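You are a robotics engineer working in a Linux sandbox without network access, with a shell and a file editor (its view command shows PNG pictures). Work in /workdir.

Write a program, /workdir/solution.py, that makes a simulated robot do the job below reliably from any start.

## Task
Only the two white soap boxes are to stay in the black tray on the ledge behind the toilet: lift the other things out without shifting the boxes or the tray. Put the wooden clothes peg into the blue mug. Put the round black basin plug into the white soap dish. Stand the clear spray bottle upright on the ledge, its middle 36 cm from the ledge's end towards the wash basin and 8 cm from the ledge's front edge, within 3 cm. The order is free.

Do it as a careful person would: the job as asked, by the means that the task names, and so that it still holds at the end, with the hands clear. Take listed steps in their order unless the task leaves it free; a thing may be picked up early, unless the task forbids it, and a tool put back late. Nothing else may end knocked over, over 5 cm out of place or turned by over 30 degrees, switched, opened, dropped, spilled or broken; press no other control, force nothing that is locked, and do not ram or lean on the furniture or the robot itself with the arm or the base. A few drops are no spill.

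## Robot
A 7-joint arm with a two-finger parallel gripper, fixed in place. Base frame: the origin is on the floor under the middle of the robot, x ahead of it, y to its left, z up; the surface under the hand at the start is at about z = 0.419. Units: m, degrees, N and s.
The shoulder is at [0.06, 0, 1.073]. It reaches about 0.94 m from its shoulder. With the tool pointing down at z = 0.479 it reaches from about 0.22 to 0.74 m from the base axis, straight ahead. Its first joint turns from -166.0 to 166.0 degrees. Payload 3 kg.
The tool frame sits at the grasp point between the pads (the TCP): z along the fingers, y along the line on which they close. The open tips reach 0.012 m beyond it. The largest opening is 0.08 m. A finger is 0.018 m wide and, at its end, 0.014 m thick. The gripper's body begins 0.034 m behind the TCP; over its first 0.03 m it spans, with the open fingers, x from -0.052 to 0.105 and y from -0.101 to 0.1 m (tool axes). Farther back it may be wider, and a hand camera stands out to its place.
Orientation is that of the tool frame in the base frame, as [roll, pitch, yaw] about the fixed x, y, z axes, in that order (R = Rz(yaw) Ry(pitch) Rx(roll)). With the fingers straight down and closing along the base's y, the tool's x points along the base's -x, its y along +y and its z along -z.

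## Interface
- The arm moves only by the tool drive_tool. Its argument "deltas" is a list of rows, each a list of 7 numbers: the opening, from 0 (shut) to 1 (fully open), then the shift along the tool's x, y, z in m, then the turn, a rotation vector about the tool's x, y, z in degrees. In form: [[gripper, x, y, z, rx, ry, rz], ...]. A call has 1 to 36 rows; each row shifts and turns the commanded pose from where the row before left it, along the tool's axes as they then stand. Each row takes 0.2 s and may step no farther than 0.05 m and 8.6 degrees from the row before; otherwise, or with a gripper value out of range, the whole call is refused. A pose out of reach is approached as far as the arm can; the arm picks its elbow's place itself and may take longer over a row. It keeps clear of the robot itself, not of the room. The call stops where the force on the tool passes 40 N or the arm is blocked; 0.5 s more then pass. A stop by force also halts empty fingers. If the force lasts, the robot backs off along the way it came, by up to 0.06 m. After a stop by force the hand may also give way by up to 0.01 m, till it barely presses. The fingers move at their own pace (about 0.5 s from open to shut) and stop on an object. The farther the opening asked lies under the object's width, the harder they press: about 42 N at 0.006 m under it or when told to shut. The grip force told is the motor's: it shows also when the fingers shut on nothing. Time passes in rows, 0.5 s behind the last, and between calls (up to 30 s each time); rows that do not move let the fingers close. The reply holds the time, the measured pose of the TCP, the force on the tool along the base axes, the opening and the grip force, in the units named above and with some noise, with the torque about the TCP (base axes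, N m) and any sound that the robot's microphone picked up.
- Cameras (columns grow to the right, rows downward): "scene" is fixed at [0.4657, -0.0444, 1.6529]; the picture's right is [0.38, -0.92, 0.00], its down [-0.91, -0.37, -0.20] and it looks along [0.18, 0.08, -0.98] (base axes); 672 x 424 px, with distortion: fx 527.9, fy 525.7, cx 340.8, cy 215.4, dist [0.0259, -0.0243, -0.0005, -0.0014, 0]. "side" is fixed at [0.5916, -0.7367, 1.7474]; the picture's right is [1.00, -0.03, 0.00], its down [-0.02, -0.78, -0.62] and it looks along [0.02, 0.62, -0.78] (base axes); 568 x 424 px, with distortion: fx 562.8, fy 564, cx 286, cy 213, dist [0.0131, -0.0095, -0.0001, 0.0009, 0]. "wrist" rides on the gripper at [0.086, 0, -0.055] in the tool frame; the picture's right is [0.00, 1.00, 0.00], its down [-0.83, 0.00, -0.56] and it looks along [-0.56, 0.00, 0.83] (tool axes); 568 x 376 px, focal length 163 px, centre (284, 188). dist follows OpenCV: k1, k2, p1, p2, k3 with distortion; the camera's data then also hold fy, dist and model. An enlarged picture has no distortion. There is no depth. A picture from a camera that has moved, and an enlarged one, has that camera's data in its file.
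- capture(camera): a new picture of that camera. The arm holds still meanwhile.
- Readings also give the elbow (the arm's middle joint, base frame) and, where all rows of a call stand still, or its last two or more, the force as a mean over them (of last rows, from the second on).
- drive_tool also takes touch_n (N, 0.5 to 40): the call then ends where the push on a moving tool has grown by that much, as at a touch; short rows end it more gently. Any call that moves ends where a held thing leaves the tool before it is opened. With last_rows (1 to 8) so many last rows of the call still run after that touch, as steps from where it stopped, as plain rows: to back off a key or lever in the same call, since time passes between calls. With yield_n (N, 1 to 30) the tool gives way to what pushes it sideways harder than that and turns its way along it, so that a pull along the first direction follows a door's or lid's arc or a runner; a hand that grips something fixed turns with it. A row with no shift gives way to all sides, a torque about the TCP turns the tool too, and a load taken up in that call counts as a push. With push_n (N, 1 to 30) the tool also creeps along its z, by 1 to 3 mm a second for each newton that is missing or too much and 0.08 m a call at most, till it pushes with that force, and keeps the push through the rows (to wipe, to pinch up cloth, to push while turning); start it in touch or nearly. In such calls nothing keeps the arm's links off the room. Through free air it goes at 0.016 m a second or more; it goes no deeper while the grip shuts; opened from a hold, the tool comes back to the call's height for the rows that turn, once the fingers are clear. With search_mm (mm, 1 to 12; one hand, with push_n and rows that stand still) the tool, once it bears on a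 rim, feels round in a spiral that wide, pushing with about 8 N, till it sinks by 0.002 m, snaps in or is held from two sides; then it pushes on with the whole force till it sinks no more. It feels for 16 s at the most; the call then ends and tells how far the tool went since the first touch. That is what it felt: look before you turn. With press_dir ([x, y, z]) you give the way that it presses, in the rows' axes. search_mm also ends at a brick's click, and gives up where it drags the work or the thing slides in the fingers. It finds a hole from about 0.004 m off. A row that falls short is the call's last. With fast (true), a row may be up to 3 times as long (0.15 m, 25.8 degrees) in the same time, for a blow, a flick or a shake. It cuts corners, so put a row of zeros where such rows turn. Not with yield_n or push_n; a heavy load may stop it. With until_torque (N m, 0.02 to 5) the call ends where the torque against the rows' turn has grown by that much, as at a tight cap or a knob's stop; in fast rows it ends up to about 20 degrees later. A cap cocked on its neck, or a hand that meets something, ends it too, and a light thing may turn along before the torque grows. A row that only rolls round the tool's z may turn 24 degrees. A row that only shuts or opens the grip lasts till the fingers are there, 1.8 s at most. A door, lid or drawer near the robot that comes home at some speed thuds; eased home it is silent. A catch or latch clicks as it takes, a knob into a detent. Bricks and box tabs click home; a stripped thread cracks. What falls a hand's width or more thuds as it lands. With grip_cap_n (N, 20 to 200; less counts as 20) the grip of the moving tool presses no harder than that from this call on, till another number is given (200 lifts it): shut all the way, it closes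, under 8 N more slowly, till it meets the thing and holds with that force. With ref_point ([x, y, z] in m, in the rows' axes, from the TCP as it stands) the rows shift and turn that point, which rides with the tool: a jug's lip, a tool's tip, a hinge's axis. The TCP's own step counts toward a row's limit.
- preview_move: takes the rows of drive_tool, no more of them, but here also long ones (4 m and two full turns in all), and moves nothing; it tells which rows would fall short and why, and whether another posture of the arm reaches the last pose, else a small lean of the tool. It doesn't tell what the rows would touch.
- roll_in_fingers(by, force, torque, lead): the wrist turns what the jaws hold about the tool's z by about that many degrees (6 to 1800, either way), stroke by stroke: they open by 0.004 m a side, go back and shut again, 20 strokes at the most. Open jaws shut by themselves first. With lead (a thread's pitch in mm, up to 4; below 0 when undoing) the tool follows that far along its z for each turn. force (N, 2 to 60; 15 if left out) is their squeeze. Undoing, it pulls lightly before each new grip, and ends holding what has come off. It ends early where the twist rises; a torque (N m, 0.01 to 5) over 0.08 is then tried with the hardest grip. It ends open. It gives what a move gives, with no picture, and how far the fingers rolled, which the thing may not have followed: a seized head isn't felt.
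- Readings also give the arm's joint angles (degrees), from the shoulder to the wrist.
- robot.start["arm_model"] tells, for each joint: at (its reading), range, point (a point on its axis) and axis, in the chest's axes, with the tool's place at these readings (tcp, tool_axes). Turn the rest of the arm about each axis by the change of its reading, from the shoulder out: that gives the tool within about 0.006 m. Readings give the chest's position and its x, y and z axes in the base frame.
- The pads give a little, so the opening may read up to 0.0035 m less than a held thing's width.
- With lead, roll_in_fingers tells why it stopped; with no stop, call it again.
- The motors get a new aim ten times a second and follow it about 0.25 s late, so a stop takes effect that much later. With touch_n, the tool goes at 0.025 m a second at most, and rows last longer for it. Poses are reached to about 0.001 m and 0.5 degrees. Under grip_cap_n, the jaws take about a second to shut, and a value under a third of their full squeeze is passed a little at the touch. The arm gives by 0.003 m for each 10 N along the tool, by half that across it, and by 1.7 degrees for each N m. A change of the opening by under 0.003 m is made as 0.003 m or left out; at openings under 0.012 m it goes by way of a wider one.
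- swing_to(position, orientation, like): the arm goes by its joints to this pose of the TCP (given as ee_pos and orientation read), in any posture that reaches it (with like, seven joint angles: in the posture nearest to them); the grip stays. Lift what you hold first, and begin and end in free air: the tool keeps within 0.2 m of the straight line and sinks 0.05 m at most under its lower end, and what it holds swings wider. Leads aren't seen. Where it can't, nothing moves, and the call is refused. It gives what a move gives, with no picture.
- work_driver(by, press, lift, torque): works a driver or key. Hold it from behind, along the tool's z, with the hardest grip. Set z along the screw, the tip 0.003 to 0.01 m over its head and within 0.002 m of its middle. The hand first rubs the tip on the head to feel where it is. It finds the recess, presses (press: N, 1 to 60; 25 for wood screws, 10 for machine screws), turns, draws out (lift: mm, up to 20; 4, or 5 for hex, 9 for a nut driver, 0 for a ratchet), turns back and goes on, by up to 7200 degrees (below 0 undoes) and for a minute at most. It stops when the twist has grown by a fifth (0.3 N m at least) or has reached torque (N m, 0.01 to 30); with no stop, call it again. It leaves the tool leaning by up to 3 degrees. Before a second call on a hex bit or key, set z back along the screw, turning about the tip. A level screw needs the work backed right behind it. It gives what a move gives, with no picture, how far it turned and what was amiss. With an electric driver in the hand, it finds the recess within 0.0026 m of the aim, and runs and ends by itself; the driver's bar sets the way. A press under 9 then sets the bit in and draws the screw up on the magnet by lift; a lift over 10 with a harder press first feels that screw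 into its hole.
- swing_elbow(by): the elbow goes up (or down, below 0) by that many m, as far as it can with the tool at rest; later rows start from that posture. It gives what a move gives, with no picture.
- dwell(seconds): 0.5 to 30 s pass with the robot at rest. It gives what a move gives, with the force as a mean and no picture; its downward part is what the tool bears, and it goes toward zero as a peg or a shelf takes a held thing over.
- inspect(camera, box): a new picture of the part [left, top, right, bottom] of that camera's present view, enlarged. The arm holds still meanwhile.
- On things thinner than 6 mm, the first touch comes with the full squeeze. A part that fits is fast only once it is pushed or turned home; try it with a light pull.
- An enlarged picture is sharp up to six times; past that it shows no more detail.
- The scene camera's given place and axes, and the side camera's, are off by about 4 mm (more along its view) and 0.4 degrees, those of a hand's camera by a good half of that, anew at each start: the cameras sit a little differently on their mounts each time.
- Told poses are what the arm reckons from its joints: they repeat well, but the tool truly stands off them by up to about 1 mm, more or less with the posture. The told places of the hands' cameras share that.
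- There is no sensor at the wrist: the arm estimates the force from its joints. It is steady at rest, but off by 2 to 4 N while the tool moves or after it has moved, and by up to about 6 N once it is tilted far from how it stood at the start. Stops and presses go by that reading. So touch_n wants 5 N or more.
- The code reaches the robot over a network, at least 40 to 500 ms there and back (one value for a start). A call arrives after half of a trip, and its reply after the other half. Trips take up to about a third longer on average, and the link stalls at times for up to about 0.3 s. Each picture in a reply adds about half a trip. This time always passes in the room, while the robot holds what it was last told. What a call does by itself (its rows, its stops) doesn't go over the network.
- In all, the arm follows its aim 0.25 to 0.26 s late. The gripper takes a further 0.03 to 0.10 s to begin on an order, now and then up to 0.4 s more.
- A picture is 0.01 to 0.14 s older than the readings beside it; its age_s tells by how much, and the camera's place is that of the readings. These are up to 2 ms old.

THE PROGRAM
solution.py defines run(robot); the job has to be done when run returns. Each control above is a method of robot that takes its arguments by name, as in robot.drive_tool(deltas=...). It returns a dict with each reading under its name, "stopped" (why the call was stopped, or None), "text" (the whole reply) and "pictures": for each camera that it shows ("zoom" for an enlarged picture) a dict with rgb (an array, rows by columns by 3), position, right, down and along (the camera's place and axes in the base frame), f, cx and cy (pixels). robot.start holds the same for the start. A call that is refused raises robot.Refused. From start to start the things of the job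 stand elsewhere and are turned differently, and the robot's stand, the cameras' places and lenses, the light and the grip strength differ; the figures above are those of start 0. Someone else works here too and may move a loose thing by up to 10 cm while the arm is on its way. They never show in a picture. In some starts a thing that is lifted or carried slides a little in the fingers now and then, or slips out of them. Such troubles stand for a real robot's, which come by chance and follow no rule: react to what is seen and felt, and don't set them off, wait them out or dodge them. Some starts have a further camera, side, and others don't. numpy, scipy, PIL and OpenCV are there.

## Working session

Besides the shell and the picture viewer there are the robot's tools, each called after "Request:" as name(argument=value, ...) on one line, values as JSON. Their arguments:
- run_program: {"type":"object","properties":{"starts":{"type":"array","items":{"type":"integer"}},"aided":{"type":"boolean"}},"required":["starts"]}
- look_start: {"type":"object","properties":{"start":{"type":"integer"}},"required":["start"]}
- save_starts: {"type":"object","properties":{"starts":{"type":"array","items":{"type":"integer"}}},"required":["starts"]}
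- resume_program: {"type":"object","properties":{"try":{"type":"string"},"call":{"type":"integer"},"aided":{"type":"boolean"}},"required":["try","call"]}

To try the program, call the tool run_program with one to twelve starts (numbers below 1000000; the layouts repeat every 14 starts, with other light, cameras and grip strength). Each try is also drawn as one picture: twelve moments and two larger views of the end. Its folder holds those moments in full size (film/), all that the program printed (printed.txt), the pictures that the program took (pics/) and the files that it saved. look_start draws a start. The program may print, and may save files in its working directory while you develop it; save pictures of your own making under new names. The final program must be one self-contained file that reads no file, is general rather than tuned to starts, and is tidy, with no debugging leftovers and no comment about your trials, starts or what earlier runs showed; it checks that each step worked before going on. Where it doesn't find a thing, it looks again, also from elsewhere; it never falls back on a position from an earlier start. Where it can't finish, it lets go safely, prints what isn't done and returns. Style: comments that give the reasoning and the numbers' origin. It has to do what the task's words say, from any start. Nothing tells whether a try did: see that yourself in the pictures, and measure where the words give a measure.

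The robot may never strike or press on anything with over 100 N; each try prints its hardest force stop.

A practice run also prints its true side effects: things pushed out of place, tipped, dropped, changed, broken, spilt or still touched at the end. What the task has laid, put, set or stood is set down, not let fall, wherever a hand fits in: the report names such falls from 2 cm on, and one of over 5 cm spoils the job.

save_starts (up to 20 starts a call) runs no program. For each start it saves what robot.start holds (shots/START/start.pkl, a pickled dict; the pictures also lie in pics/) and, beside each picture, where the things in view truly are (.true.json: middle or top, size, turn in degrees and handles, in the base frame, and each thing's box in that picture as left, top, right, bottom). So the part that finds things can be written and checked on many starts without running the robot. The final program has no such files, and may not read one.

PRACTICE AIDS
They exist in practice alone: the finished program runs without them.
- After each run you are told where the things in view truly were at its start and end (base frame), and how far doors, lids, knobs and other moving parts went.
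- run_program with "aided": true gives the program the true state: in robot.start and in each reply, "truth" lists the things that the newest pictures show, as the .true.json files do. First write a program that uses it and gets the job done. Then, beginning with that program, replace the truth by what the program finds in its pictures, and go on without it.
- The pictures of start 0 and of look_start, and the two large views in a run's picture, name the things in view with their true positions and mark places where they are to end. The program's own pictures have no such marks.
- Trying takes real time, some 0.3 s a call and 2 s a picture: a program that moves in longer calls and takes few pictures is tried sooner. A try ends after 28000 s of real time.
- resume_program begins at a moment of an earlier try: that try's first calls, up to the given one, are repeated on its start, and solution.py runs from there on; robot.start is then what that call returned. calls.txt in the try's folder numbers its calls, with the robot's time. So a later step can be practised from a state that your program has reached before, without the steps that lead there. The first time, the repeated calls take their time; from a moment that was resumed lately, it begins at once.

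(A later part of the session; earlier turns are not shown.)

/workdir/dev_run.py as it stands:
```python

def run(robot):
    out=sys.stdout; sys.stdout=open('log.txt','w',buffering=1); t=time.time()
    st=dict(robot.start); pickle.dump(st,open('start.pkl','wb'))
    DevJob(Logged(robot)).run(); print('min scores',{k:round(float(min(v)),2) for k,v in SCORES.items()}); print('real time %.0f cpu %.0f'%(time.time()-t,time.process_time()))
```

```bash
cd /workdir && wc -l src/*.py && cat build.sh && cat src/a_geometry.py src/b_arm.py
```

```text
  226 src/a_geometry.py
  182 src/b_arm.py
  291 src/c_plan.py
  364 src/d_see.py
  294 src/e_job.py
 1357 total
#!/bin/sh
cd /workdir
case "$1" in
log) cat src/*.py layouts.py dev_truth.py dev_run.py > solution.py;;
test) cat src/*.py layouts.py dev_truth.py dev_test.py > solution.py;;
*) cat src/*.py > solution.py;;
esac
"""Clear the black tray on the toilet's ledge of all but the soap boxes.

The peg goes into the mug, the plug into the soap dish and the spray bottle to a measured spot.
Everything is reckoned in the ledge's frame, which is found in the pictures: the origin is on the
ledge's top, at the front corner towards the wash basin, u points to the wall, v to the basin
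and z up. Lengths are in m and angles in degrees.

The things stand a finger's width from each other and from the wall, and the hand is 0.2 m wide.
So each grasp and each release is chosen by its clearance in a model of what has been seen.
"""
from collections import Counter, namedtuple
from itertools import chain, product

import cv2
import numpy as np
from scipy.spatial.transform import Rotation

# ------------------------------------------------------------------------------------------------
# Shapes. Sizes are those of the things and the room, measured in enlarged pictures.
# ------------------------------------------------------------------------------------------------

LEDGE_HEIGHT, LEDGE_DEPTH, LEDGE_LENGTH = 0.589, 0.164, 0.8
BOTTLE_GOAL = np.array([0.08, -0.36])  # the task's 8 cm from the front edge, 36 cm from the end
TRAY_FLOOR, DISH_FLOOR, MUG_FLOOR = 0.004, 0.009, 0.005  # above the ledge
MUG_HEIGHT, BOX_HEIGHT = 0.095, 0.034
UP = np.array([0.0, 0.0, 1.0])

Pose = namedtuple("Pose", "p R")
ORIGIN = Pose(np.zeros(3), np.eye(3))
Thing = namedtuple("Thing", "kind u v z yaw")  # u, v, z: the middle of its foot

# An upright prism on a rectangle of half-sides a and b with corners rounded by r; it is hollow
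# where its wall has a thickness.
Prism = namedtuple("Prism", "u v a b r z0 z1 wall yaw", defaults=(0.0, 0.0))


def cylinder(r, z0, z1, wall=0.0):
    return Prism(0, 0, r, r, r, z0, z1, wall)


def block(u0, u1, v0, v1, z0, z1):
    return Prism((u0 + u1) / 2, (v0 + v1) / 2, (u1 - u0) / 2, (v1 - v0) / 2, 0, z0, z1)


# Each thing's own x runs along its length: to the peg's handles, the bottle's nozzle and the
# mug's handle.
SHAPES = {
    "tray": [Prism(0, 0, 0.1025, 0.1275, 0.025, 0, z, wall)  # its rim slopes
             for z, wall in ((0.016, 0.004), (0.011, 0.008), (0.007, 0.012))],
    "box": [Prism(0, 0, 0.046, 0.031, 0.004, 0, 0.031), Prism(0, 0, 0.043, 0.028, 0.003, 0, 0.034)],
    "peg": [Prism(0, 0, 0.036, 0.007, 0.002, 0, 0.010)],
    "plug": [cylinder(0.033, 0, 0.006), cylinder(0.010, 0.006, 0.029)],
    "bottle": [cylinder(0.024, 0, 0.127), cylinder(0.020, 0.127, 0.138),
               cylinder(0.0145, 0.138, 0.164),
               block(-0.028, 0.037, -0.009, 0.009, 0.164, 0.205),  # head
               block(0.018, 0.036, -0.006, 0.006, 0.153, 0.180)],  # trigger
    "dish": [Prism(0, 0, 0.0625, 0.045, 0.022, 0, 0.024, wall=0.004)],
    "mug": [cylinder(0.039, 0, MUG_HEIGHT, wall=0.003),
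            block(0.039, 0.077, -0.007, 0.007, 0.02, 0.088)],
    "dispenser": [Prism(0, 0, 0.057, 0.044, 0.025, 0, 0.19),
                  block(-0.02, 0.02, -0.062, 0.062, 0.035, 0.065)],  # its key, on either side
}

ROOM = [
    block(LEDGE_DEPTH, 1, -2, 2, -1, 2),  # wall
    block(0.084, 0.16, -0.525, -0.455, 0.375, 0.445),  # flush valve
    block(0.145, 0.16, -0.57, -0.41, 0.33, 0.49),  # its rosette
    block(-0.10, 0, -0.24, -0.07, -0.4, -0.05),  # hand spray and its valve
    block(-0.56, 0, -0.66, -0.29, -1, -0.15),  # toilet
    block(-0.22, 0.16, 0.19, 0.9, 0.05, 0.16),  # the wash basin's counter
    block(-0.22, 0.16, 0.23, 0.9, 0.16, 0.28),  # wash basin
    block(-0.40, 0.16, -2, -0.95, -1, 0.50),  # cabinet and what stands on it
]
LEDGE = block(-0.004, LEDGE_DEPTH, -LEDGE_LENGTH - 0.004, 0.004, -1, 0)  # its black slab juts out by 4 mm


def turn(axis, angle):
    """Rotation matrices about the y or z axis; the angle may be an array."""
    c, s = np.cos(np.radians(angle)), np.sin(np.radians(angle))
    o = np.zeros_like(c)
    cells = [c, -s, o, s, c, o, o, o, o + 1] if axis == "z" else [c, o, s, o, o + 1, o, -s, o, c]
    return np.stack(cells, -1).reshape(*np.shape(angle), 3, 3)


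def tool_axes(yaw, tilt, roll=0):
    """The fingers point at the wall, turned left by yaw and raised from the plumb line by tilt.
    With roll 0 the hand's camera is under the hand, with 180 over it."""
    return turn("z", yaw) @ turn("y", 180 - tilt) @ turn("z", roll)


def angle_between(R0, R1):
    return np.degrees(Rotation.from_matrix(R0.T @ R1).magnitude())


def wrap(angle, period=360):
    return (angle + period / 2) % period - period / 2


def shifted(pose, by):
    return Pose(pose.p + by, pose.R)


def backed(pose, by):
    return shifted(pose, -by * pose.R[:, 2])


def pose_of(thing):
    return Pose(np.array([thing.u, thing.v, thing.z]), turn("z", thing.yaw))


def relative(frame, pose):
    return Pose(frame.R.T @ (pose.p - frame.p), frame.R.T @ pose.R)


def absolute(frame, pose):
    return Pose(frame.p + frame.R @ pose.p, frame.R @ pose.R)


def carried(frame, points):
    return frame.p + points @ frame.R.T


def between(a, b, step, step_angle):
    """Evenly spaced poses on the straight way from a to b, without a."""
    rotation = Rotation.from_matrix(a.R.T @ b.R).as_rotvec()
    n = max(1, int(np.ceil(max(np.linalg.norm(b.p - a.p) / step,
                               np.degrees(np.linalg.norm(rotation)) / step_angle))))
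    shares = np.arange(1, n + 1) / n
    turns = Rotation.from_rotvec(shares[:, None] * rotation).as_matrix()
    return [Pose(a.p + s * (b.p - a.p), a.R @ R) for s, R in zip(shares, turns)]


def along(path, step=0.015, step_angle=7):
    return [path[0]] + [pose for a, b in zip(path, path[1:]) for pose in between(a, b, step, step_angle)]


def prisms(*things):
    """The things' parts in the ledge's frame."""
    parts = []
    for thing in things:
        for part in SHAPES[thing.kind]:
            u, v, _ = carried(pose_of(thing), np.array([part.u, part.v, 0]))
            parts.append(part._replace(u=u, v=v, yaw=thing.yaw, z0=thing.z + part.z0, z1=thing.z + part.z1))
    return parts


def flat_distance(points, part):
    """Signed distance of the points from a prism, seen from above."""
    c, s = float(np.cos(np.radians(part.yaw))), float(np.sin(np.radians(part.yaw)))
    du, dv = points[..., 0] - float(part.u), points[..., 1] - float(part.v)
    a = np.abs(du * c + dv * s) - (part.a - part.r)
    b = np.abs(dv * c - du * s) - (part.b - part.r)
    flat = np.sqrt(np.maximum(a, 0) ** 2 + np.maximum(b, 0) ** 2) + np.minimum(np.maximum(a, b), 0) - part.r
    return np.abs(flat + part.wall / 2) - part.wall / 2 if part.wall else flat


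def distance(points, part):
    flat = flat_distance(points, part)
    high = np.maximum(float(part.z0) - points[..., 2], points[..., 2] - float(part.z1))
    return np.sqrt(np.maximum(flat, 0) ** 2 + np.maximum(high, 0) ** 2) + np.minimum(np.maximum(flat, high), 0)


def clouds(poses, points):
    """The points carried to each of the poses."""
    p = np.array([pose.p for pose in poses], np.float32)
    R = np.array([pose.R for pose in poses], np.float32)
    return p[:, None] + points.astype(np.float32) @ R.transpose(0, 2, 1)


def clearance(poses, points, parts):
    """For each pose of the tool, the least distance of its points from the parts."""
    cloud = clouds(poses, points)
    return np.min([distance(cloud, part).min(1) for part in parts], 0)


def footprint(part):
    """The corners (x, y) of a polygon round a prism."""
    angles = np.radians(np.linspace(0, 90, 8)[None] + np.array([0, 90, 180, 270])[:, None])
    corners = np.array([[1, 1], [-1, 1], [-1, -1], [1, -1]]) * [part.a - part.r, part.b - part.r]
    return (corners[:, None] + part.r * np.stack([np.cos(angles), np.sin(angles)], -1)).reshape(-1, 2) + [part.u, part.v]


def outline(part, step):
    """Points about a step apart round a prism's footprint."""
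    ring = footprint(part)
    ring = np.vstack([ring, ring[:1]])
    way = np.r_[0, np.cumsum(np.linalg.norm(np.diff(ring, axis=0), axis=1))]
    at = np.linspace(0, way[-1], max(8, int(way[-1] / step)), endpoint=False)
    return np.stack([np.interp(at, way, column) for column in ring.T], 1)


def at_height(points, z):
    return np.c_[points, np.full(len(points), z)]


def mantle(parts, step):
    """Points on the sides of prisms."""
    return np.vstack([at_height(outline(part, step), z) for part in parts
                      for z in np.linspace(part.z0, part.z1, 2 + int((part.z1 - part.z0) / (1.5 * step)))])


def hand_body():
    """Points on the hand without its fingers, in the tool's axes."""
    housing = np.vstack([mantle([block(-0.02, 0.02, -0.102, 0.102, -0.108, -0.034)], 0.009),
                         [[0, y, -0.034] for y in np.linspace(-0.1, 0.1, 21)]])
    bulge = np.interp(housing[:, 2], [-0.09, -0.04, -0.034], [0.55, 0.2, 0])  # thicker in the middle
    housing[:, 0] *= 1 + bulge * np.clip(1 - np.abs(housing[:, 1]) / 0.1, 0, 1)
    cube = mantle([block(-0.012, 0.012, -0.012, 0.012, -0.012, 0.012)], 0.008)
    camera = cube @ turn("y", -34.2).T + [0.0935, 0, -0.066]
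    stalk = np.linspace([0.03, 0, -0.089], [0.083, 0, -0.068], 7)
    black_block = mantle([block(-0.052, -0.03, -0.016, 0.016, -0.081, -0.045)], 0.009)
    wrist = mantle([cylinder(0.046, -0.29, -0.109), block(-0.04, 0.04, -0.088, -0.03, -0.148, -0.11),
                    block(-0.008, 0.008, 0.05, 0.105, -0.13, -0.11)], 0.025)
    return np.vstack([housing, camera, stalk, black_block, wrist])


HAND = hand_body()


def fingers(gap):
    """Points on the fingers. The pads span z from -7 to 12 mm; behind them the fingers bend out."""
    side = [(0, 0.012), (0.007, 0.012), (0.014, 0.012), (0, 0.003), (0.014, 0.003), (0, -0.007), (0.016, -0.006),
            (0.0184, -0.010), (0.0208, -0.014), (0.0232, -0.018), (0.0256, -0.022), (0.0256, -0.028),
            (0.0256, -0.034)]
    return np.array([[x, s * (gap / 2 + y), z] for y, z in side for x in (-0.009, 0, 0.009) for s in (-1, 1)])


# ------------------------------------------------------------------------------------------------
# The arm
# ------------------------------------------------------------------------------------------------

# The step from each joint to the next with all joints at zero, read off robot.start["arm_model"].
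# The joints turn about z and y by turns.
LINKS = np.array([[0, 0, 0], [0, 0, 0], [0.0825, 0, 0.316], [-0.0825, 0, 0.384], [0, 0, 0],
                  [-0.088, 0, 0], [0, 0, 0.207]])
FULL_GAP = 0.08


class Setback(Exception):
    """A step didn't work; the job goes on with a new look at everything."""


def hops(way, degrees):
    """Postures along straight lines through those of the way, without the first."""
    return np.vstack([np.linspace(a, b, 2 + int(np.abs(b - a).max() / degrees))[1:] for a, b in zip(way, way[1:])])


class Arm:
    """Moves and kinematics, with poses in the frame that self.frame gives in the base's."""

    def __init__(self, robot):
        self.robot = robot
        self.reading = robot.start
        self.frame = ORIGIN
        self.gap = FULL_GAP  # the opening that the fingers were last told
        self.chance = np.random.default_rng(0)
        model = robot.start["arm_model"]
        self.low, self.high = np.array(model["range"]).T
        self.shoulder_in_base = np.add(robot.start["chest position"], model["point"][0])

    @property
    def shoulder(self):
        return relative(self.frame, Pose(self.shoulder_in_base, np.eye(3)))

    @property
    def pose(self):
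        R = Rotation.from_euler("xyz", self.reading["orientation"], degrees=True).as_matrix()
        return relative(self.frame, Pose(np.array(self.reading["ee_pos"]), R))

    @property
    def joints(self):
        return np.array(self.reading["joint angles"])

    def forward(self, q):
        """For rows of joint angles: the tool's places and axes, and the joints' places and axes."""
        p, R = np.tile(self.shoulder.p, (len(q), 1)), np.tile(self.shoulder.R, (len(q), 1, 1))
        places, axes = [], []
        for i, link in enumerate(LINKS):
            places.append(p)
            axes.append(R[:, :, 1 if i % 2 else 2])
            R = R @ turn("y" if i % 2 else "z", q[:, i])
            p = p + R @ link
        return p, R, np.stack(places, 1), np.stack(axes, 1)

    def postures(self, pose):
        """The joint angles that reach a pose. Given the last joint, the rest follows in closed form."""
        p, R = relative(self.shoulder, pose)
        q7 = np.arange(self.low[6], self.high[6], 2.0)
        R6 = R @ turn("z", -q7)
        wrist = p - R @ LINKS[6] - R6 @ LINKS[5]
        back = -np.einsum("nji,nj->ni", R6, wrist)  # from the wrist to the shoulder, in link 6's axes
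        upper, fore = np.linalg.norm(LINKS[2]), np.linalg.norm(LINKS[3])
        crook = np.arcsin(LINKS[2, 0] / upper) - np.arcsin(LINKS[3, 0] / fore)  # q4 at full stretch
        found = []
        with np.errstate(invalid="ignore"):
            q4 = np.degrees(crook + np.arccos(((back ** 2).sum(1) - upper ** 2 - fore ** 2) / (2 * upper * fore)))
            back4 = -turn("y", -q4) @ LINKS[2] - LINKS[3]  # the same in link 4's axes
            roll = np.degrees(np.arcsin(-back[:, 1] / back4[:, 0]))
        for q5 in (roll, 180 - roll):
            q6 = np.degrees(np.arctan2(back4[:, 0] * np.cos(np.radians(q5)), back4[:, 2])
                            - np.arctan2(back[:, 0], back[:, 2]))
            R3 = R6 @ turn("y", -q6) @ turn("z", -q5) @ turn("y", -q4)
            q123 = np.degrees([np.arctan2(R3[:, 1, 2], R3[:, 0, 2]), np.arccos(np.clip(R3[:, 2, 2], -1, 1)),
                               np.arctan2(R3[:, 2, 1], -R3[:, 2, 0])])
            found.append(np.c_[q123.T, q4, wrap(q5), wrap(q6), q7])
        q = np.vstack(found)
        q = q[np.isfinite(q).all(1)]
        return q[self.play(q) > 0]

    def play(self, q):
        """Degrees to the nearest joint limit; a stretched elbow (q4 = 27) counts as one."""
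        return np.minimum(np.minimum(q - self.low, self.high - q).min(-1), q[..., 3] - 27)

    def link_clearance(self, q, parts):
        """Least distance of the elbow, forearm and wrist, taken as balls, from the parts."""
        _, _, places, axes = self.forward(q)
        elbow, wrist, sideways = places[:, 3], places[:, 5], axes[:, 5]
        crank = wrist + 0.085 * sideways  # the forearm holds the wrist from one side
        balls = np.stack([elbow, (elbow + wrist) / 2, crank - 0.1 * axes[:, 4], crank, wrist], 1)
        radii = np.array([0.11, 0.08, 0.05, 0.06, 0.068])
        return np.min([(distance(balls, part) - radii).min(1) for part in parts], 0)

    def follow(self, q, poses, parts):
        """Foresee rows from each posture in q: the controller takes the least joint motion.
        Gives the last postures and the least play on the way, with 2 mm of the links' clearance
        counted as a degree."""
        q, worst = q.copy(), np.full(len(q), np.inf)
        for pose in poses:
            for _ in range(2):
                p, R, places, axes = self.forward(q)
                twist = pose.R @ R.transpose(0, 2, 1)
                error = np.c_[pose.p - p, (twist - twist.transpose(0, 2, 1))[:, [2, 0, 1], [1, 2, 0]] / 2]
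                Jt = np.concatenate([np.cross(axes, p[:, None] - places), axes], 2)
                step = Jt @ np.linalg.solve(Jt.transpose(0, 2, 1) @ Jt + 1e-5 * np.eye(6), error[..., None])
                q += np.degrees(step[..., 0])
            worst = np.min([worst, self.play(q), (self.link_clearance(q, parts) - 0.005) / 0.002], 0)
            worst[np.linalg.norm(error[:, :3], axis=1) > 0.004] = -np.inf
        return q, worst

    def drive(self, rows, **options):
        try:
            self.reading = self.robot.drive_tool(deltas=rows, **options)
        except self.robot.Refused as refusal:
            return str(refusal)
        return self.reading["stopped"]

    def move(self, goal, step=0.03, **options):
        """Go straight to a pose, a step a row. Gives the reason if the call was stopped."""
        for _ in range(6):  # a call has 36 rows at most, and one that falls short ends it
            poses = [self.pose] + between(self.pose, goal, step, 6)[:36]
            steps = [relative(a, b) for a, b in zip(poses, poses[1:])]
            stopped = self.drive([[self.gap / FULL_GAP, *s.p, *Rotation.from_matrix(s.R).as_rotvec(degrees=True)]
                                  for s in steps], **options)
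            if stopped or self.is_at(goal):
                return stopped
        return "the arm falls short"

    def is_at(self, goal):
        return np.linalg.norm(self.pose.p - goal.p) < 0.002 and angle_between(self.pose.R, goal.R) < 1.2

    def go(self, *path, **options):
        """Go along a path that should be free. One call a leg, so that no corner is cut."""
        for goal in path:
            stopped = self.move(goal, **options)
            if stopped:
                raise Setback(f"the hand was stopped on its way ({stopped})")

    def set_gap(self, gap, **options):
        self.gap = gap
        self.drive([[gap / FULL_GAP, 0, 0, 0, 0, 0, 0]] * 3, **options)
        return self.reading["width"]

    def room(self, q, parts):
        """For rows of joint angles: the clearance of the arm and the empty hand from the parts, and of
        the hand from the robot's own pedestal and column."""
        own = [Prism(*self.shoulder.p[:2], r, r, r, -1, top) for r, top in ((0.26, 0.17), (0.13, 0.6))]
        poses = [Pose(*pair) for pair in zip(*self.forward(q)[:2])]
        hand = clearance(poses, np.vstack([HAND[::5], fingers(self.gap)[::3]]), parts + own)
        return np.minimum(hand, self.link_clearance(q, parts))

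    def free_way(self, goal, parts):
        """Postures from the present one to the goal, between which straight lines in joint space have
        4 cm to spare, or nearly as much as the two ends have. Where the direct line hasn't, the way
        bends through a posture drawn by chance, with the shortest detours tried first."""
        start = self.joints
        wanted = np.clip(0.8 * self.room(np.array([start, goal]), parts).min(), 0.005, 0.04)
        bends = (start + self.chance.uniform(0.1, 0.9, (800, 1)) * (goal - start)
                 + self.chance.uniform(5, 50, (800, 1)) * self.chance.standard_normal((800, 7)))
        bends = bends[(self.play(bends) > 10) & (self.room(bends, parts) > 0.06)]
        bends = sorted(bends, key=lambda bend: np.linalg.norm(bend - start) + np.linalg.norm(bend - goal))
        for way in [[start, goal]] + [[start, bend, goal] for bend in bends]:
            if self.room(hops(way, 3), parts).min() >= wanted:
                return way
        raise Setback("there is no free way to the next posture")

    def swing(self, goal, parts):
        """Change to another posture. In hops of 50 degrees, swing_to has no cause to leave the line
        that was checked."""
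        for q in hops(self.free_way(goal, parts), 50):
            p, R, _, _ = self.forward(q[None])
            p, R = absolute(self.frame, Pose(p[0], R[0]))
            try:
                self.reading = self.robot.swing_to(position=p, like=q,
                                                   orientation=Rotation.from_matrix(R).as_euler("xyz", degrees=True))
            except self.robot.Refused as refusal:
                raise Setback(f"a swing was refused ({refusal})") from None
            if self.reading["stopped"] or np.abs(self.joints - q).max() > 25:
                raise Setback("a swing ended in another posture")
```

```bash
cd /workdir && cat src/c_plan.py
```

```text
# ------------------------------------------------------------------------------------------------
# Choosing grasps, releases and the ways between them
# ------------------------------------------------------------------------------------------------

# Width at the grasp, and the openings to come with and to let go with. They are kept small where
# the fingers have to pass between the soap boxes or come out of the mug.
Jaws = namedtuple("Jaws", "width open loose")
JAWS = {"peg": Jaws(0.014, 0.023, 0.020), "plug": Jaws(0.018, 0.032, 0.028),
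        "bottle": Jaws(0.048, 0.076, 0.070)}

AMPLE = 0.010  # clearance past which more is no better: several times the error of sight and arm
LEAST = 0.002  # clearance under which nothing is tried
PLAY = 5  # degrees that a foreseen posture has to keep from the joints' limits

Option = namedtuple("Option", "score room pose way_out")  # way_out: from the pose to free air
Plan = namedtuple("Plan", "room parks posture approach carry retreat")


def obstacles(things, without=()):
    return ROOM + prisms(*(thing for name, thing in things.items() if name not in without))


def inside(point, thing):
    """How far a point lies within the thing's footprint; below 0 if it lies outside."""
    return -flat_distance(np.asarray(point), prisms(thing)[0]._replace(wall=0))


def ground(points, things):
    """Height of what a thing comes to rest on at the points."""
    floors = {"tray": TRAY_FLOOR, "dish": DISH_FLOOR, "box": TRAY_FLOOR + BOX_HEIGHT}
    heights = [floors.get(thing.kind, 0) * (inside(points, thing) > 0) for thing in things.values()]
    return np.max(heights, 0, initial=0)


def tips_at(point, yaw, tilt, roll):
    """The pose of the tool that has the fingertips' lowest edge at the point."""
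    return Pose(point - tool_axes(yaw, tilt) @ [0.009, 0, 0.012], tool_axes(yaw, tilt, roll))


def grasps(thing):
    """Poses of the tool that hold the thing, each with a cost that weighs against clearance. The
    fingers always close level, so that the grip doesn't tip it."""
    foot = pose_of(thing).p
    if thing.kind == "peg":
        # By one end, so that it can hang into the mug; rather the jaws' end, which doesn't give,
        # and with the camera over it. The tips come x from the peg's middle and z over the floor.
        # The closing fingers straighten a peg that lies a little askew in them.
        for end, x, z, skew, tilt, roll in product((0, 180), (0.02, 0.025, 0.028), (0.0015, 0.0035),
                                                   (0, -7, 7), range(0, 60, 5), (0, 180)):
            cost = (0.002 * bool(end) + 0.4 * abs(x - 0.025) + 0.6 * (z - 0.0015) + 3e-4 * abs(skew)
                    + 3e-5 * abs(tilt - 45) + 0.003 * (not roll))
            yield tips_at(foot + turn("z", thing.yaw + end) @ [-x, 0, z], thing.yaw + end + skew, tilt, roll), cost
    elif thing.kind == "plug":
        # By its knob, with the fingertips just clear of the disc.
        for yaw, tilt in product(range(-90, 91, 5), range(5, 45, 5)):
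            yield backed(Pose(foot + 0.027 * UP, tool_axes(yaw, tilt)), 0.001), 2e-5 * abs(yaw) + 5e-5 * abs(tilt - 20)
    else:
        # By its body, and low, so that it can slide some way before the pads come to its shoulder
        # and trigger. The camera is over the hand, next to the head. The pads' middle is 2.5 mm
        # beyond the TCP.
        for z, yaw, tilt in product((0.085, 0.09, 0.1), range(-45, 46, 5), range(70, 95, 5)):
            yield backed(Pose(foot + z * UP, tool_axes(yaw, tilt, 180)), 0.0025), 2e-5 * abs(yaw) + 0.3 * (z - 0.085)


def hanging_in(mug, held):
    """Poses of the tool that hang the peg into the mug, with costs. The peg is as long as the mug is
    wide, so it has to go in end first, and the lower that end gets, the better."""
    ends = carried(held, np.array([[-0.036, 0, 0.005], [0.036, 0, 0.005]]))
    for yaw, tilt, roll in product(range(-60, 61, 10), range(15, 75, 5), (0, 180)):
        R = tool_axes(yaw, tilt, roll)
        low_end = min(ends @ R.T, key=lambda end: end[2])
        for over_rim in (-0.006, 0, 0.007, 0.014) if low_end[2] < -0.045 else ():
            p = [mug.u, mug.v, MUG_HEIGHT + over_rim] - 0.35 * low_end * [1, 1, 0]
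            yield Pose(p, R), 0.3 * (p[2] + low_end[2] - 0.03) + 2e-5 * abs(yaw)


def standing_on(feet, held, yaws):
    """Poses of the tool that stand the held thing on one of the feet, each given with a cost."""
    upright = held.R.T  # the tool's axes when the thing stands at yaw 0
    heading = np.degrees(np.arctan2(upright[0, 1], upright[1, 1]))
    for (foot, cost), yaw in product(feet, yaws):
        R = turn("z", yaw + heading + (180 if (turn("z", heading) @ upright)[0, 2] < 0 else 0)) @ upright
        yield Pose(foot - R @ held.p, R), cost + 2e-5 * abs(yaw)


class Planner:
    """Plans how to move one thing among the others as they were last seen: to its goal, or with
    park to any free place nearby, to be taken up afresh."""

    def __init__(self, arm, things, name, park=False):
        self.arm, self.things, self.name, self.park = arm, things, name, park
        self.move = type(self), name
        self.jaws = JAWS[name]
        self.others = obstacles(things, [name])
        self.body = mantle(SHAPES[name], 0.007)

    def grasps(self):
        return grasps(self.things[self.name])

    def releases(self, start, held):
        """Poses of the tool that put the thing down, with costs. held is its pose in the tool's frame."""
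        if self.park:
            here = absolute(start, held).p
            spots = [here[:2], *product((0.05, 0.08, 0.12), here[1] + np.arange(-0.24, 0.1, 0.03))]
            feet = [(np.r_[spot, ground(spot, self.things)], 0.05 * np.linalg.norm(spot - here[:2])) for spot in spots]
            safe = [(foot, cost) for foot, cost in feet
                    if foot[0] > 0.03 and -LEDGE_LENGTH + 0.05 < foot[1] < -0.04 and foot[2] <= TRAY_FLOOR]
            return standing_on(safe, held, range(-45, 46, 15))
        if self.name == "peg":
            return hanging_in(self.things["mug"], held)
        if self.name == "plug":  # the dish's floor is 35 mm longer than the plug is wide
            feet = [(carried(pose_of(self.things["dish"]), np.array([x, 0, DISH_FLOOR])), 0.2 * abs(x))
                    for x in (0, -0.007, 0.007, -0.013, 0.013)]
        else:  # up to half of the 3 cm allowed may be used to keep off a neighbour
            feet = [(np.r_[BOTTLE_GOAL + off, 0], 0.4 * np.hypot(*off)) for off in product((0, -0.01, 0.01), repeat=2)]
        return standing_on(feet, held, range(-90, 91, 5))

    def room(self, poses, gap, own=()):
        """Clearance of the hand. The fingertips may come down to the ledge and up to the thing."""
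        return np.minimum(clearance(poses, HAND, self.others + [LEDGE, *own]),
                          clearance(poses, fingers(gap), self.others))

    def ranked(self, candidates, gap, own=(), load=None):
        """The best candidates that the arm reaches, best first, each with its best way out."""
        candidates = list(candidates)
        if not candidates:
            return []
        poses, costs = zip(*candidates)
        room = self.room(poses, gap, own)
        if load is not None:
            room = np.minimum(room, clearance(poses, load, self.others))
        options, reach = [], {}
        for i in np.argsort(costs - np.minimum(room, AMPLE)):
            if room[i] < LEAST:
                continue
            # Poses that are turned alike are reached alike, and the best of them stands for all.
            axes = tuple(poses[i].R.round(2).flat)
            if axes in reach:
                continue
            reach[axes] = self.arm.play(self.arm.postures(poses[i])).max(initial=0)
            # The way up is also that of the thing; the empty hand may instead leave backwards.
            up, back = 0.05 * UP, -0.055 * poses[i].R[:, 2]
            rising, leaving = (self.room([shifted(poses[i], share * way) for share in (0.1, 0.25, 0.5, 1)], gap).min()
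                               for way in (up, back))
            way_out = back if self.name == "bottle" or leaving > rising else up
            least = min(room[i], rising, leaving if way_out is back else np.inf)
            if reach[axes] > PLAY and least >= LEAST:
                options.append(Option(min(least, AMPLE) - costs[i] - 2e-4 * max(0, 18 - reach[axes]), least, poses[i], way_out))
            if len(options) == 20:
                break
        return sorted(options, key=lambda option: -option.score)

    def stand_off(self, option, own):
        """The poses from an option out to where the arm has room to swing."""
        near = shifted(option.pose, option.way_out)
        best = None
        for back, up in sorted(product((0.03, 0.06, 0.09, 0.12), (0, 0.03, 0.06, 0.1)), key=sum):
            far = shifted(near, [-back, 0, up])
            room = self.room(between(near, far, 0.015, 7), self.jaws.open, own)
            rank = (min(room.min(), option.room), min(room[-1], 0.055))
            if best is None or rank > best[0]:
                best = rank, far
        return [option.pose, near, best[1]]

    def lifted(self, path, load, aside):
        """The path at the least heights at which hand and load pass over all that is within aside."""
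        solids = [part if part.z1 < 0.02 else part._replace(wall=0) for part in self.others if part.z0 < 0.25]
        solids.append(LEDGE._replace(z1=TRAY_FLOOR))

        def rise(points, margin):
            cloud = clouds(path, points)
            lowest = [np.where(flat_distance(cloud, part) < aside, cloud[..., 2] - part.z1, 1).min(1) for part in solids]
            return margin - np.min(lowest, 0)

        # The bottle is watched at each step, and the less it can fall the better. The plug may sink by
        # its knob's height unseen. The peg may swing down till it hangs 7 cm under the fingers.
        margin = 0.008 if self.name == "bottle" else 0.014
        if self.name == "peg":
            margin = np.maximum(margin, [0.075 + (load @ pose.R[2]).min() for pose in path])
        z = [pose.p[2] for pose in path] + np.maximum(rise(load, margin), rise(np.vstack([HAND[::2], fingers(self.jaws.width)]), AMPLE))
        z = np.max([z, np.r_[z[1:], 0], np.r_[0, z[:-1]]], 0)  # up a step early, down a step late
        z = np.minimum(np.maximum.accumulate(z), np.maximum.accumulate(z[::-1])[::-1])  # and only once
        return [Pose(np.r_[pose.p[:2], height], pose.R) for pose, height in zip(path, z)]

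    def carries(self, start, release, held, aside):
        """Ways from start to a release: low and far from the ledge's edge, so that a thing that
        slips out doesn't fall far."""
        load = carried(held, self.body)
        # A half turn of the hand may go either way round.
        rotation = Rotation.from_matrix(start.R.T @ release.R).as_rotvec()
        middles = [start.R @ Rotation.from_rotvec(rotation / 2).as_matrix()]
        if np.linalg.norm(rotation) > 2:
            z = start.R[:, 2] + release.R[:, 2]
            z /= np.linalg.norm(z)
            y = np.cross(z, np.cross(UP, z))
            y /= np.linalg.norm(y)
            middles = [np.c_[np.cross(side * y, z), side * y, z] for side in (1, -1)]
        for middle in middles:
            best, least_cost = None, np.inf
            for u in (start.p[0], release.p[0], 0.09, 0.06, 0.03, -0.01):
                b, c = (shifted(pose, [u - pose.p[0], 0, 0]) for pose in (start, release))
                path = self.lifted(along([start, b, Pose((b.p + c.p) / 2, middle), c, release], 0.015, 10), load, aside)
                middle_of_load = clouds(path, load.mean(0)[None])[:, 0]
                cost = (middle_of_load[:, 2] + 2 * np.maximum(0, 0.06 - middle_of_load[:, 0])).mean() + 2e-4 * len(path)
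                if cost < least_cost and middle_of_load[:, 2].max() < 0.26:
                    best, least_cost = path, cost
            if best:
                yield best + [release]

    def deliveries(self, start, held, room):
        """Ways to put the held thing down and leave it, best first: (option, carry, retreat)."""
        for option in self.ranked(self.releases(start, held), self.jaws.loose, load=carried(held, self.body))[:8]:
            own = [] if self.name == "peg" else prisms(standing(self.name, absolute(option.pose, held)))
            retreat = self.stand_off(option, own)[1:]
            for carry in self.carries(start, option.pose, held, 0.8 * min(room, option.room, AMPLE)):
                yield option, carry, retreat

    def delivery(self, held):
        """The best delivery from where the arm now is, or None."""
        start = self.arm.pose
        for option, carry, retreat in self.deliveries(start, held, max(LEAST, self.room([start], self.jaws.width)[0])):
            if self.arm.follow(self.arm.joints[None], along([start] + carry + retreat), self.others)[1][0] > 0:
                return Plan(option.room, self.park, None, [], carry, retreat)
        return None

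    def plan(self):
        """The best way through the whole move that one posture of the arm can follow, or None."""
        thing = self.things[self.name]
        own = prisms(thing)
        best, best_score, tilts = None, -np.inf, []
        for grasp in self.ranked(self.grasps(), self.jaws.open, own):
            tilt = round(grasp.pose.R[2, 2], 2), round(grasp.pose.R[2, 0], 2)
            if grasp.score <= best_score or tilts.count(tilt) == 2:
                continue
            tilts.append(tilt)
            approach = self.stand_off(grasp, own)[::-1]
            first = self.arm.postures(approach[0])
            at_grasp, play = self.arm.follow(first, along(approach), self.others)
            first, at_grasp, play = (x[play > PLAY] for x in (first, at_grasp, play))
            if not len(first):
                continue
            for release, carry, retreat in self.deliveries(grasp.pose, relative(grasp.pose, pose_of(thing)), grasp.room):
                if min(grasp.score, release.score) <= best_score:
                    break
                least = np.minimum(play, self.arm.follow(at_grasp, along([grasp.pose] + carry + retreat), self.others)[1])
                # Of the postures with play enough, the one nearest to the present posture.
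                i = np.argmax(np.minimum(least, 18) - 0.02 * np.abs(first - self.arm.joints).max(1))
                score = min(grasp.score, release.score) - 2e-4 * max(0, 12 - least[i])
                if least[i] > PLAY and score > best_score:
                    best_score = score + 5e-4  # searching on for less than that isn't worth while
                    best = Plan(min(grasp.room, release.room), self.park, first[i], approach, carry, retreat)
        return best


class Dragger(Planner):
    """The fingers don't fit round a peg that lies close beside something. Then their shut tips
    press on it and draw it to where they do: rubber holds better on it than its floor does."""

    def __init__(self, arm, things):
        super().__init__(arm, things, "peg")
        self.jaws = Jaws(0, 0, 0)

    def grasps(self):
        # The tips are 28 mm wide together, so they may stand off to one side. They keep to the half
        # towards the wall, because the tray's front overhangs the ledge.
        peg = self.things["peg"]
        inwards = pose_of(peg._replace(yaw=wrap(peg.yaw, 180)))
        for x, y, yaw, tilt in product((0, 0.01, 0.02), (0, -0.006, 0.006, -0.011, 0.011), range(-30, 31, 10), (10, 20, 30)):
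            point = carried(inwards, np.array([x, 0, 0.0095])) + turn("z", yaw) @ [0, y, 0]
            yield tips_at(point, yaw, tilt, 180), 0.05 * x + 0.3 * abs(y) + 2e-5 * abs(yaw)

    def deliveries(self, start, held, room):
        peg = self.things["peg"]
        askew = wrap(peg.yaw, 180)
        turns = np.clip([-askew, -askew / 2], -35, 35)  # towards lying square to the wall
        moves = list(product(np.arange(-0.032, 0.02, 0.004), np.arange(-0.028, 0.03, 0.004), turns))
        pegs = [peg._replace(u=peg.u + du, v=peg.v + dv, yaw=peg.yaw + by) for du, dv, by in moves]
        then = self.room([tips_at(pose_of(p).p + turn("z", wrap(p.yaw, 180)) @ [-0.025, 0, 0.0015], wrap(p.yaw, 180), 30, 180)
                          for p in pegs], JAWS["peg"].open)
        ends = [(absolute(pose_of(p), relative(held, ORIGIN)),
                 AMPLE - min(free, AMPLE) + 0.05 * np.hypot(du, dv) + 1e-4 * abs(askew + by))
                for p, free, (du, dv, by) in zip(pegs, then, moves) if p.u > 0.005]
        for option in self.ranked(ends, 0, load=carried(held, self.body)):
            yield option, [option.pose], self.stand_off(option, [])[1:]


def standing(kind, pose):
    """A thing at a pose, taken as upright."""
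    return Thing(kind, *pose.p, np.degrees(np.arctan2(pose.R[1, 0], pose.R[0, 0])))
```

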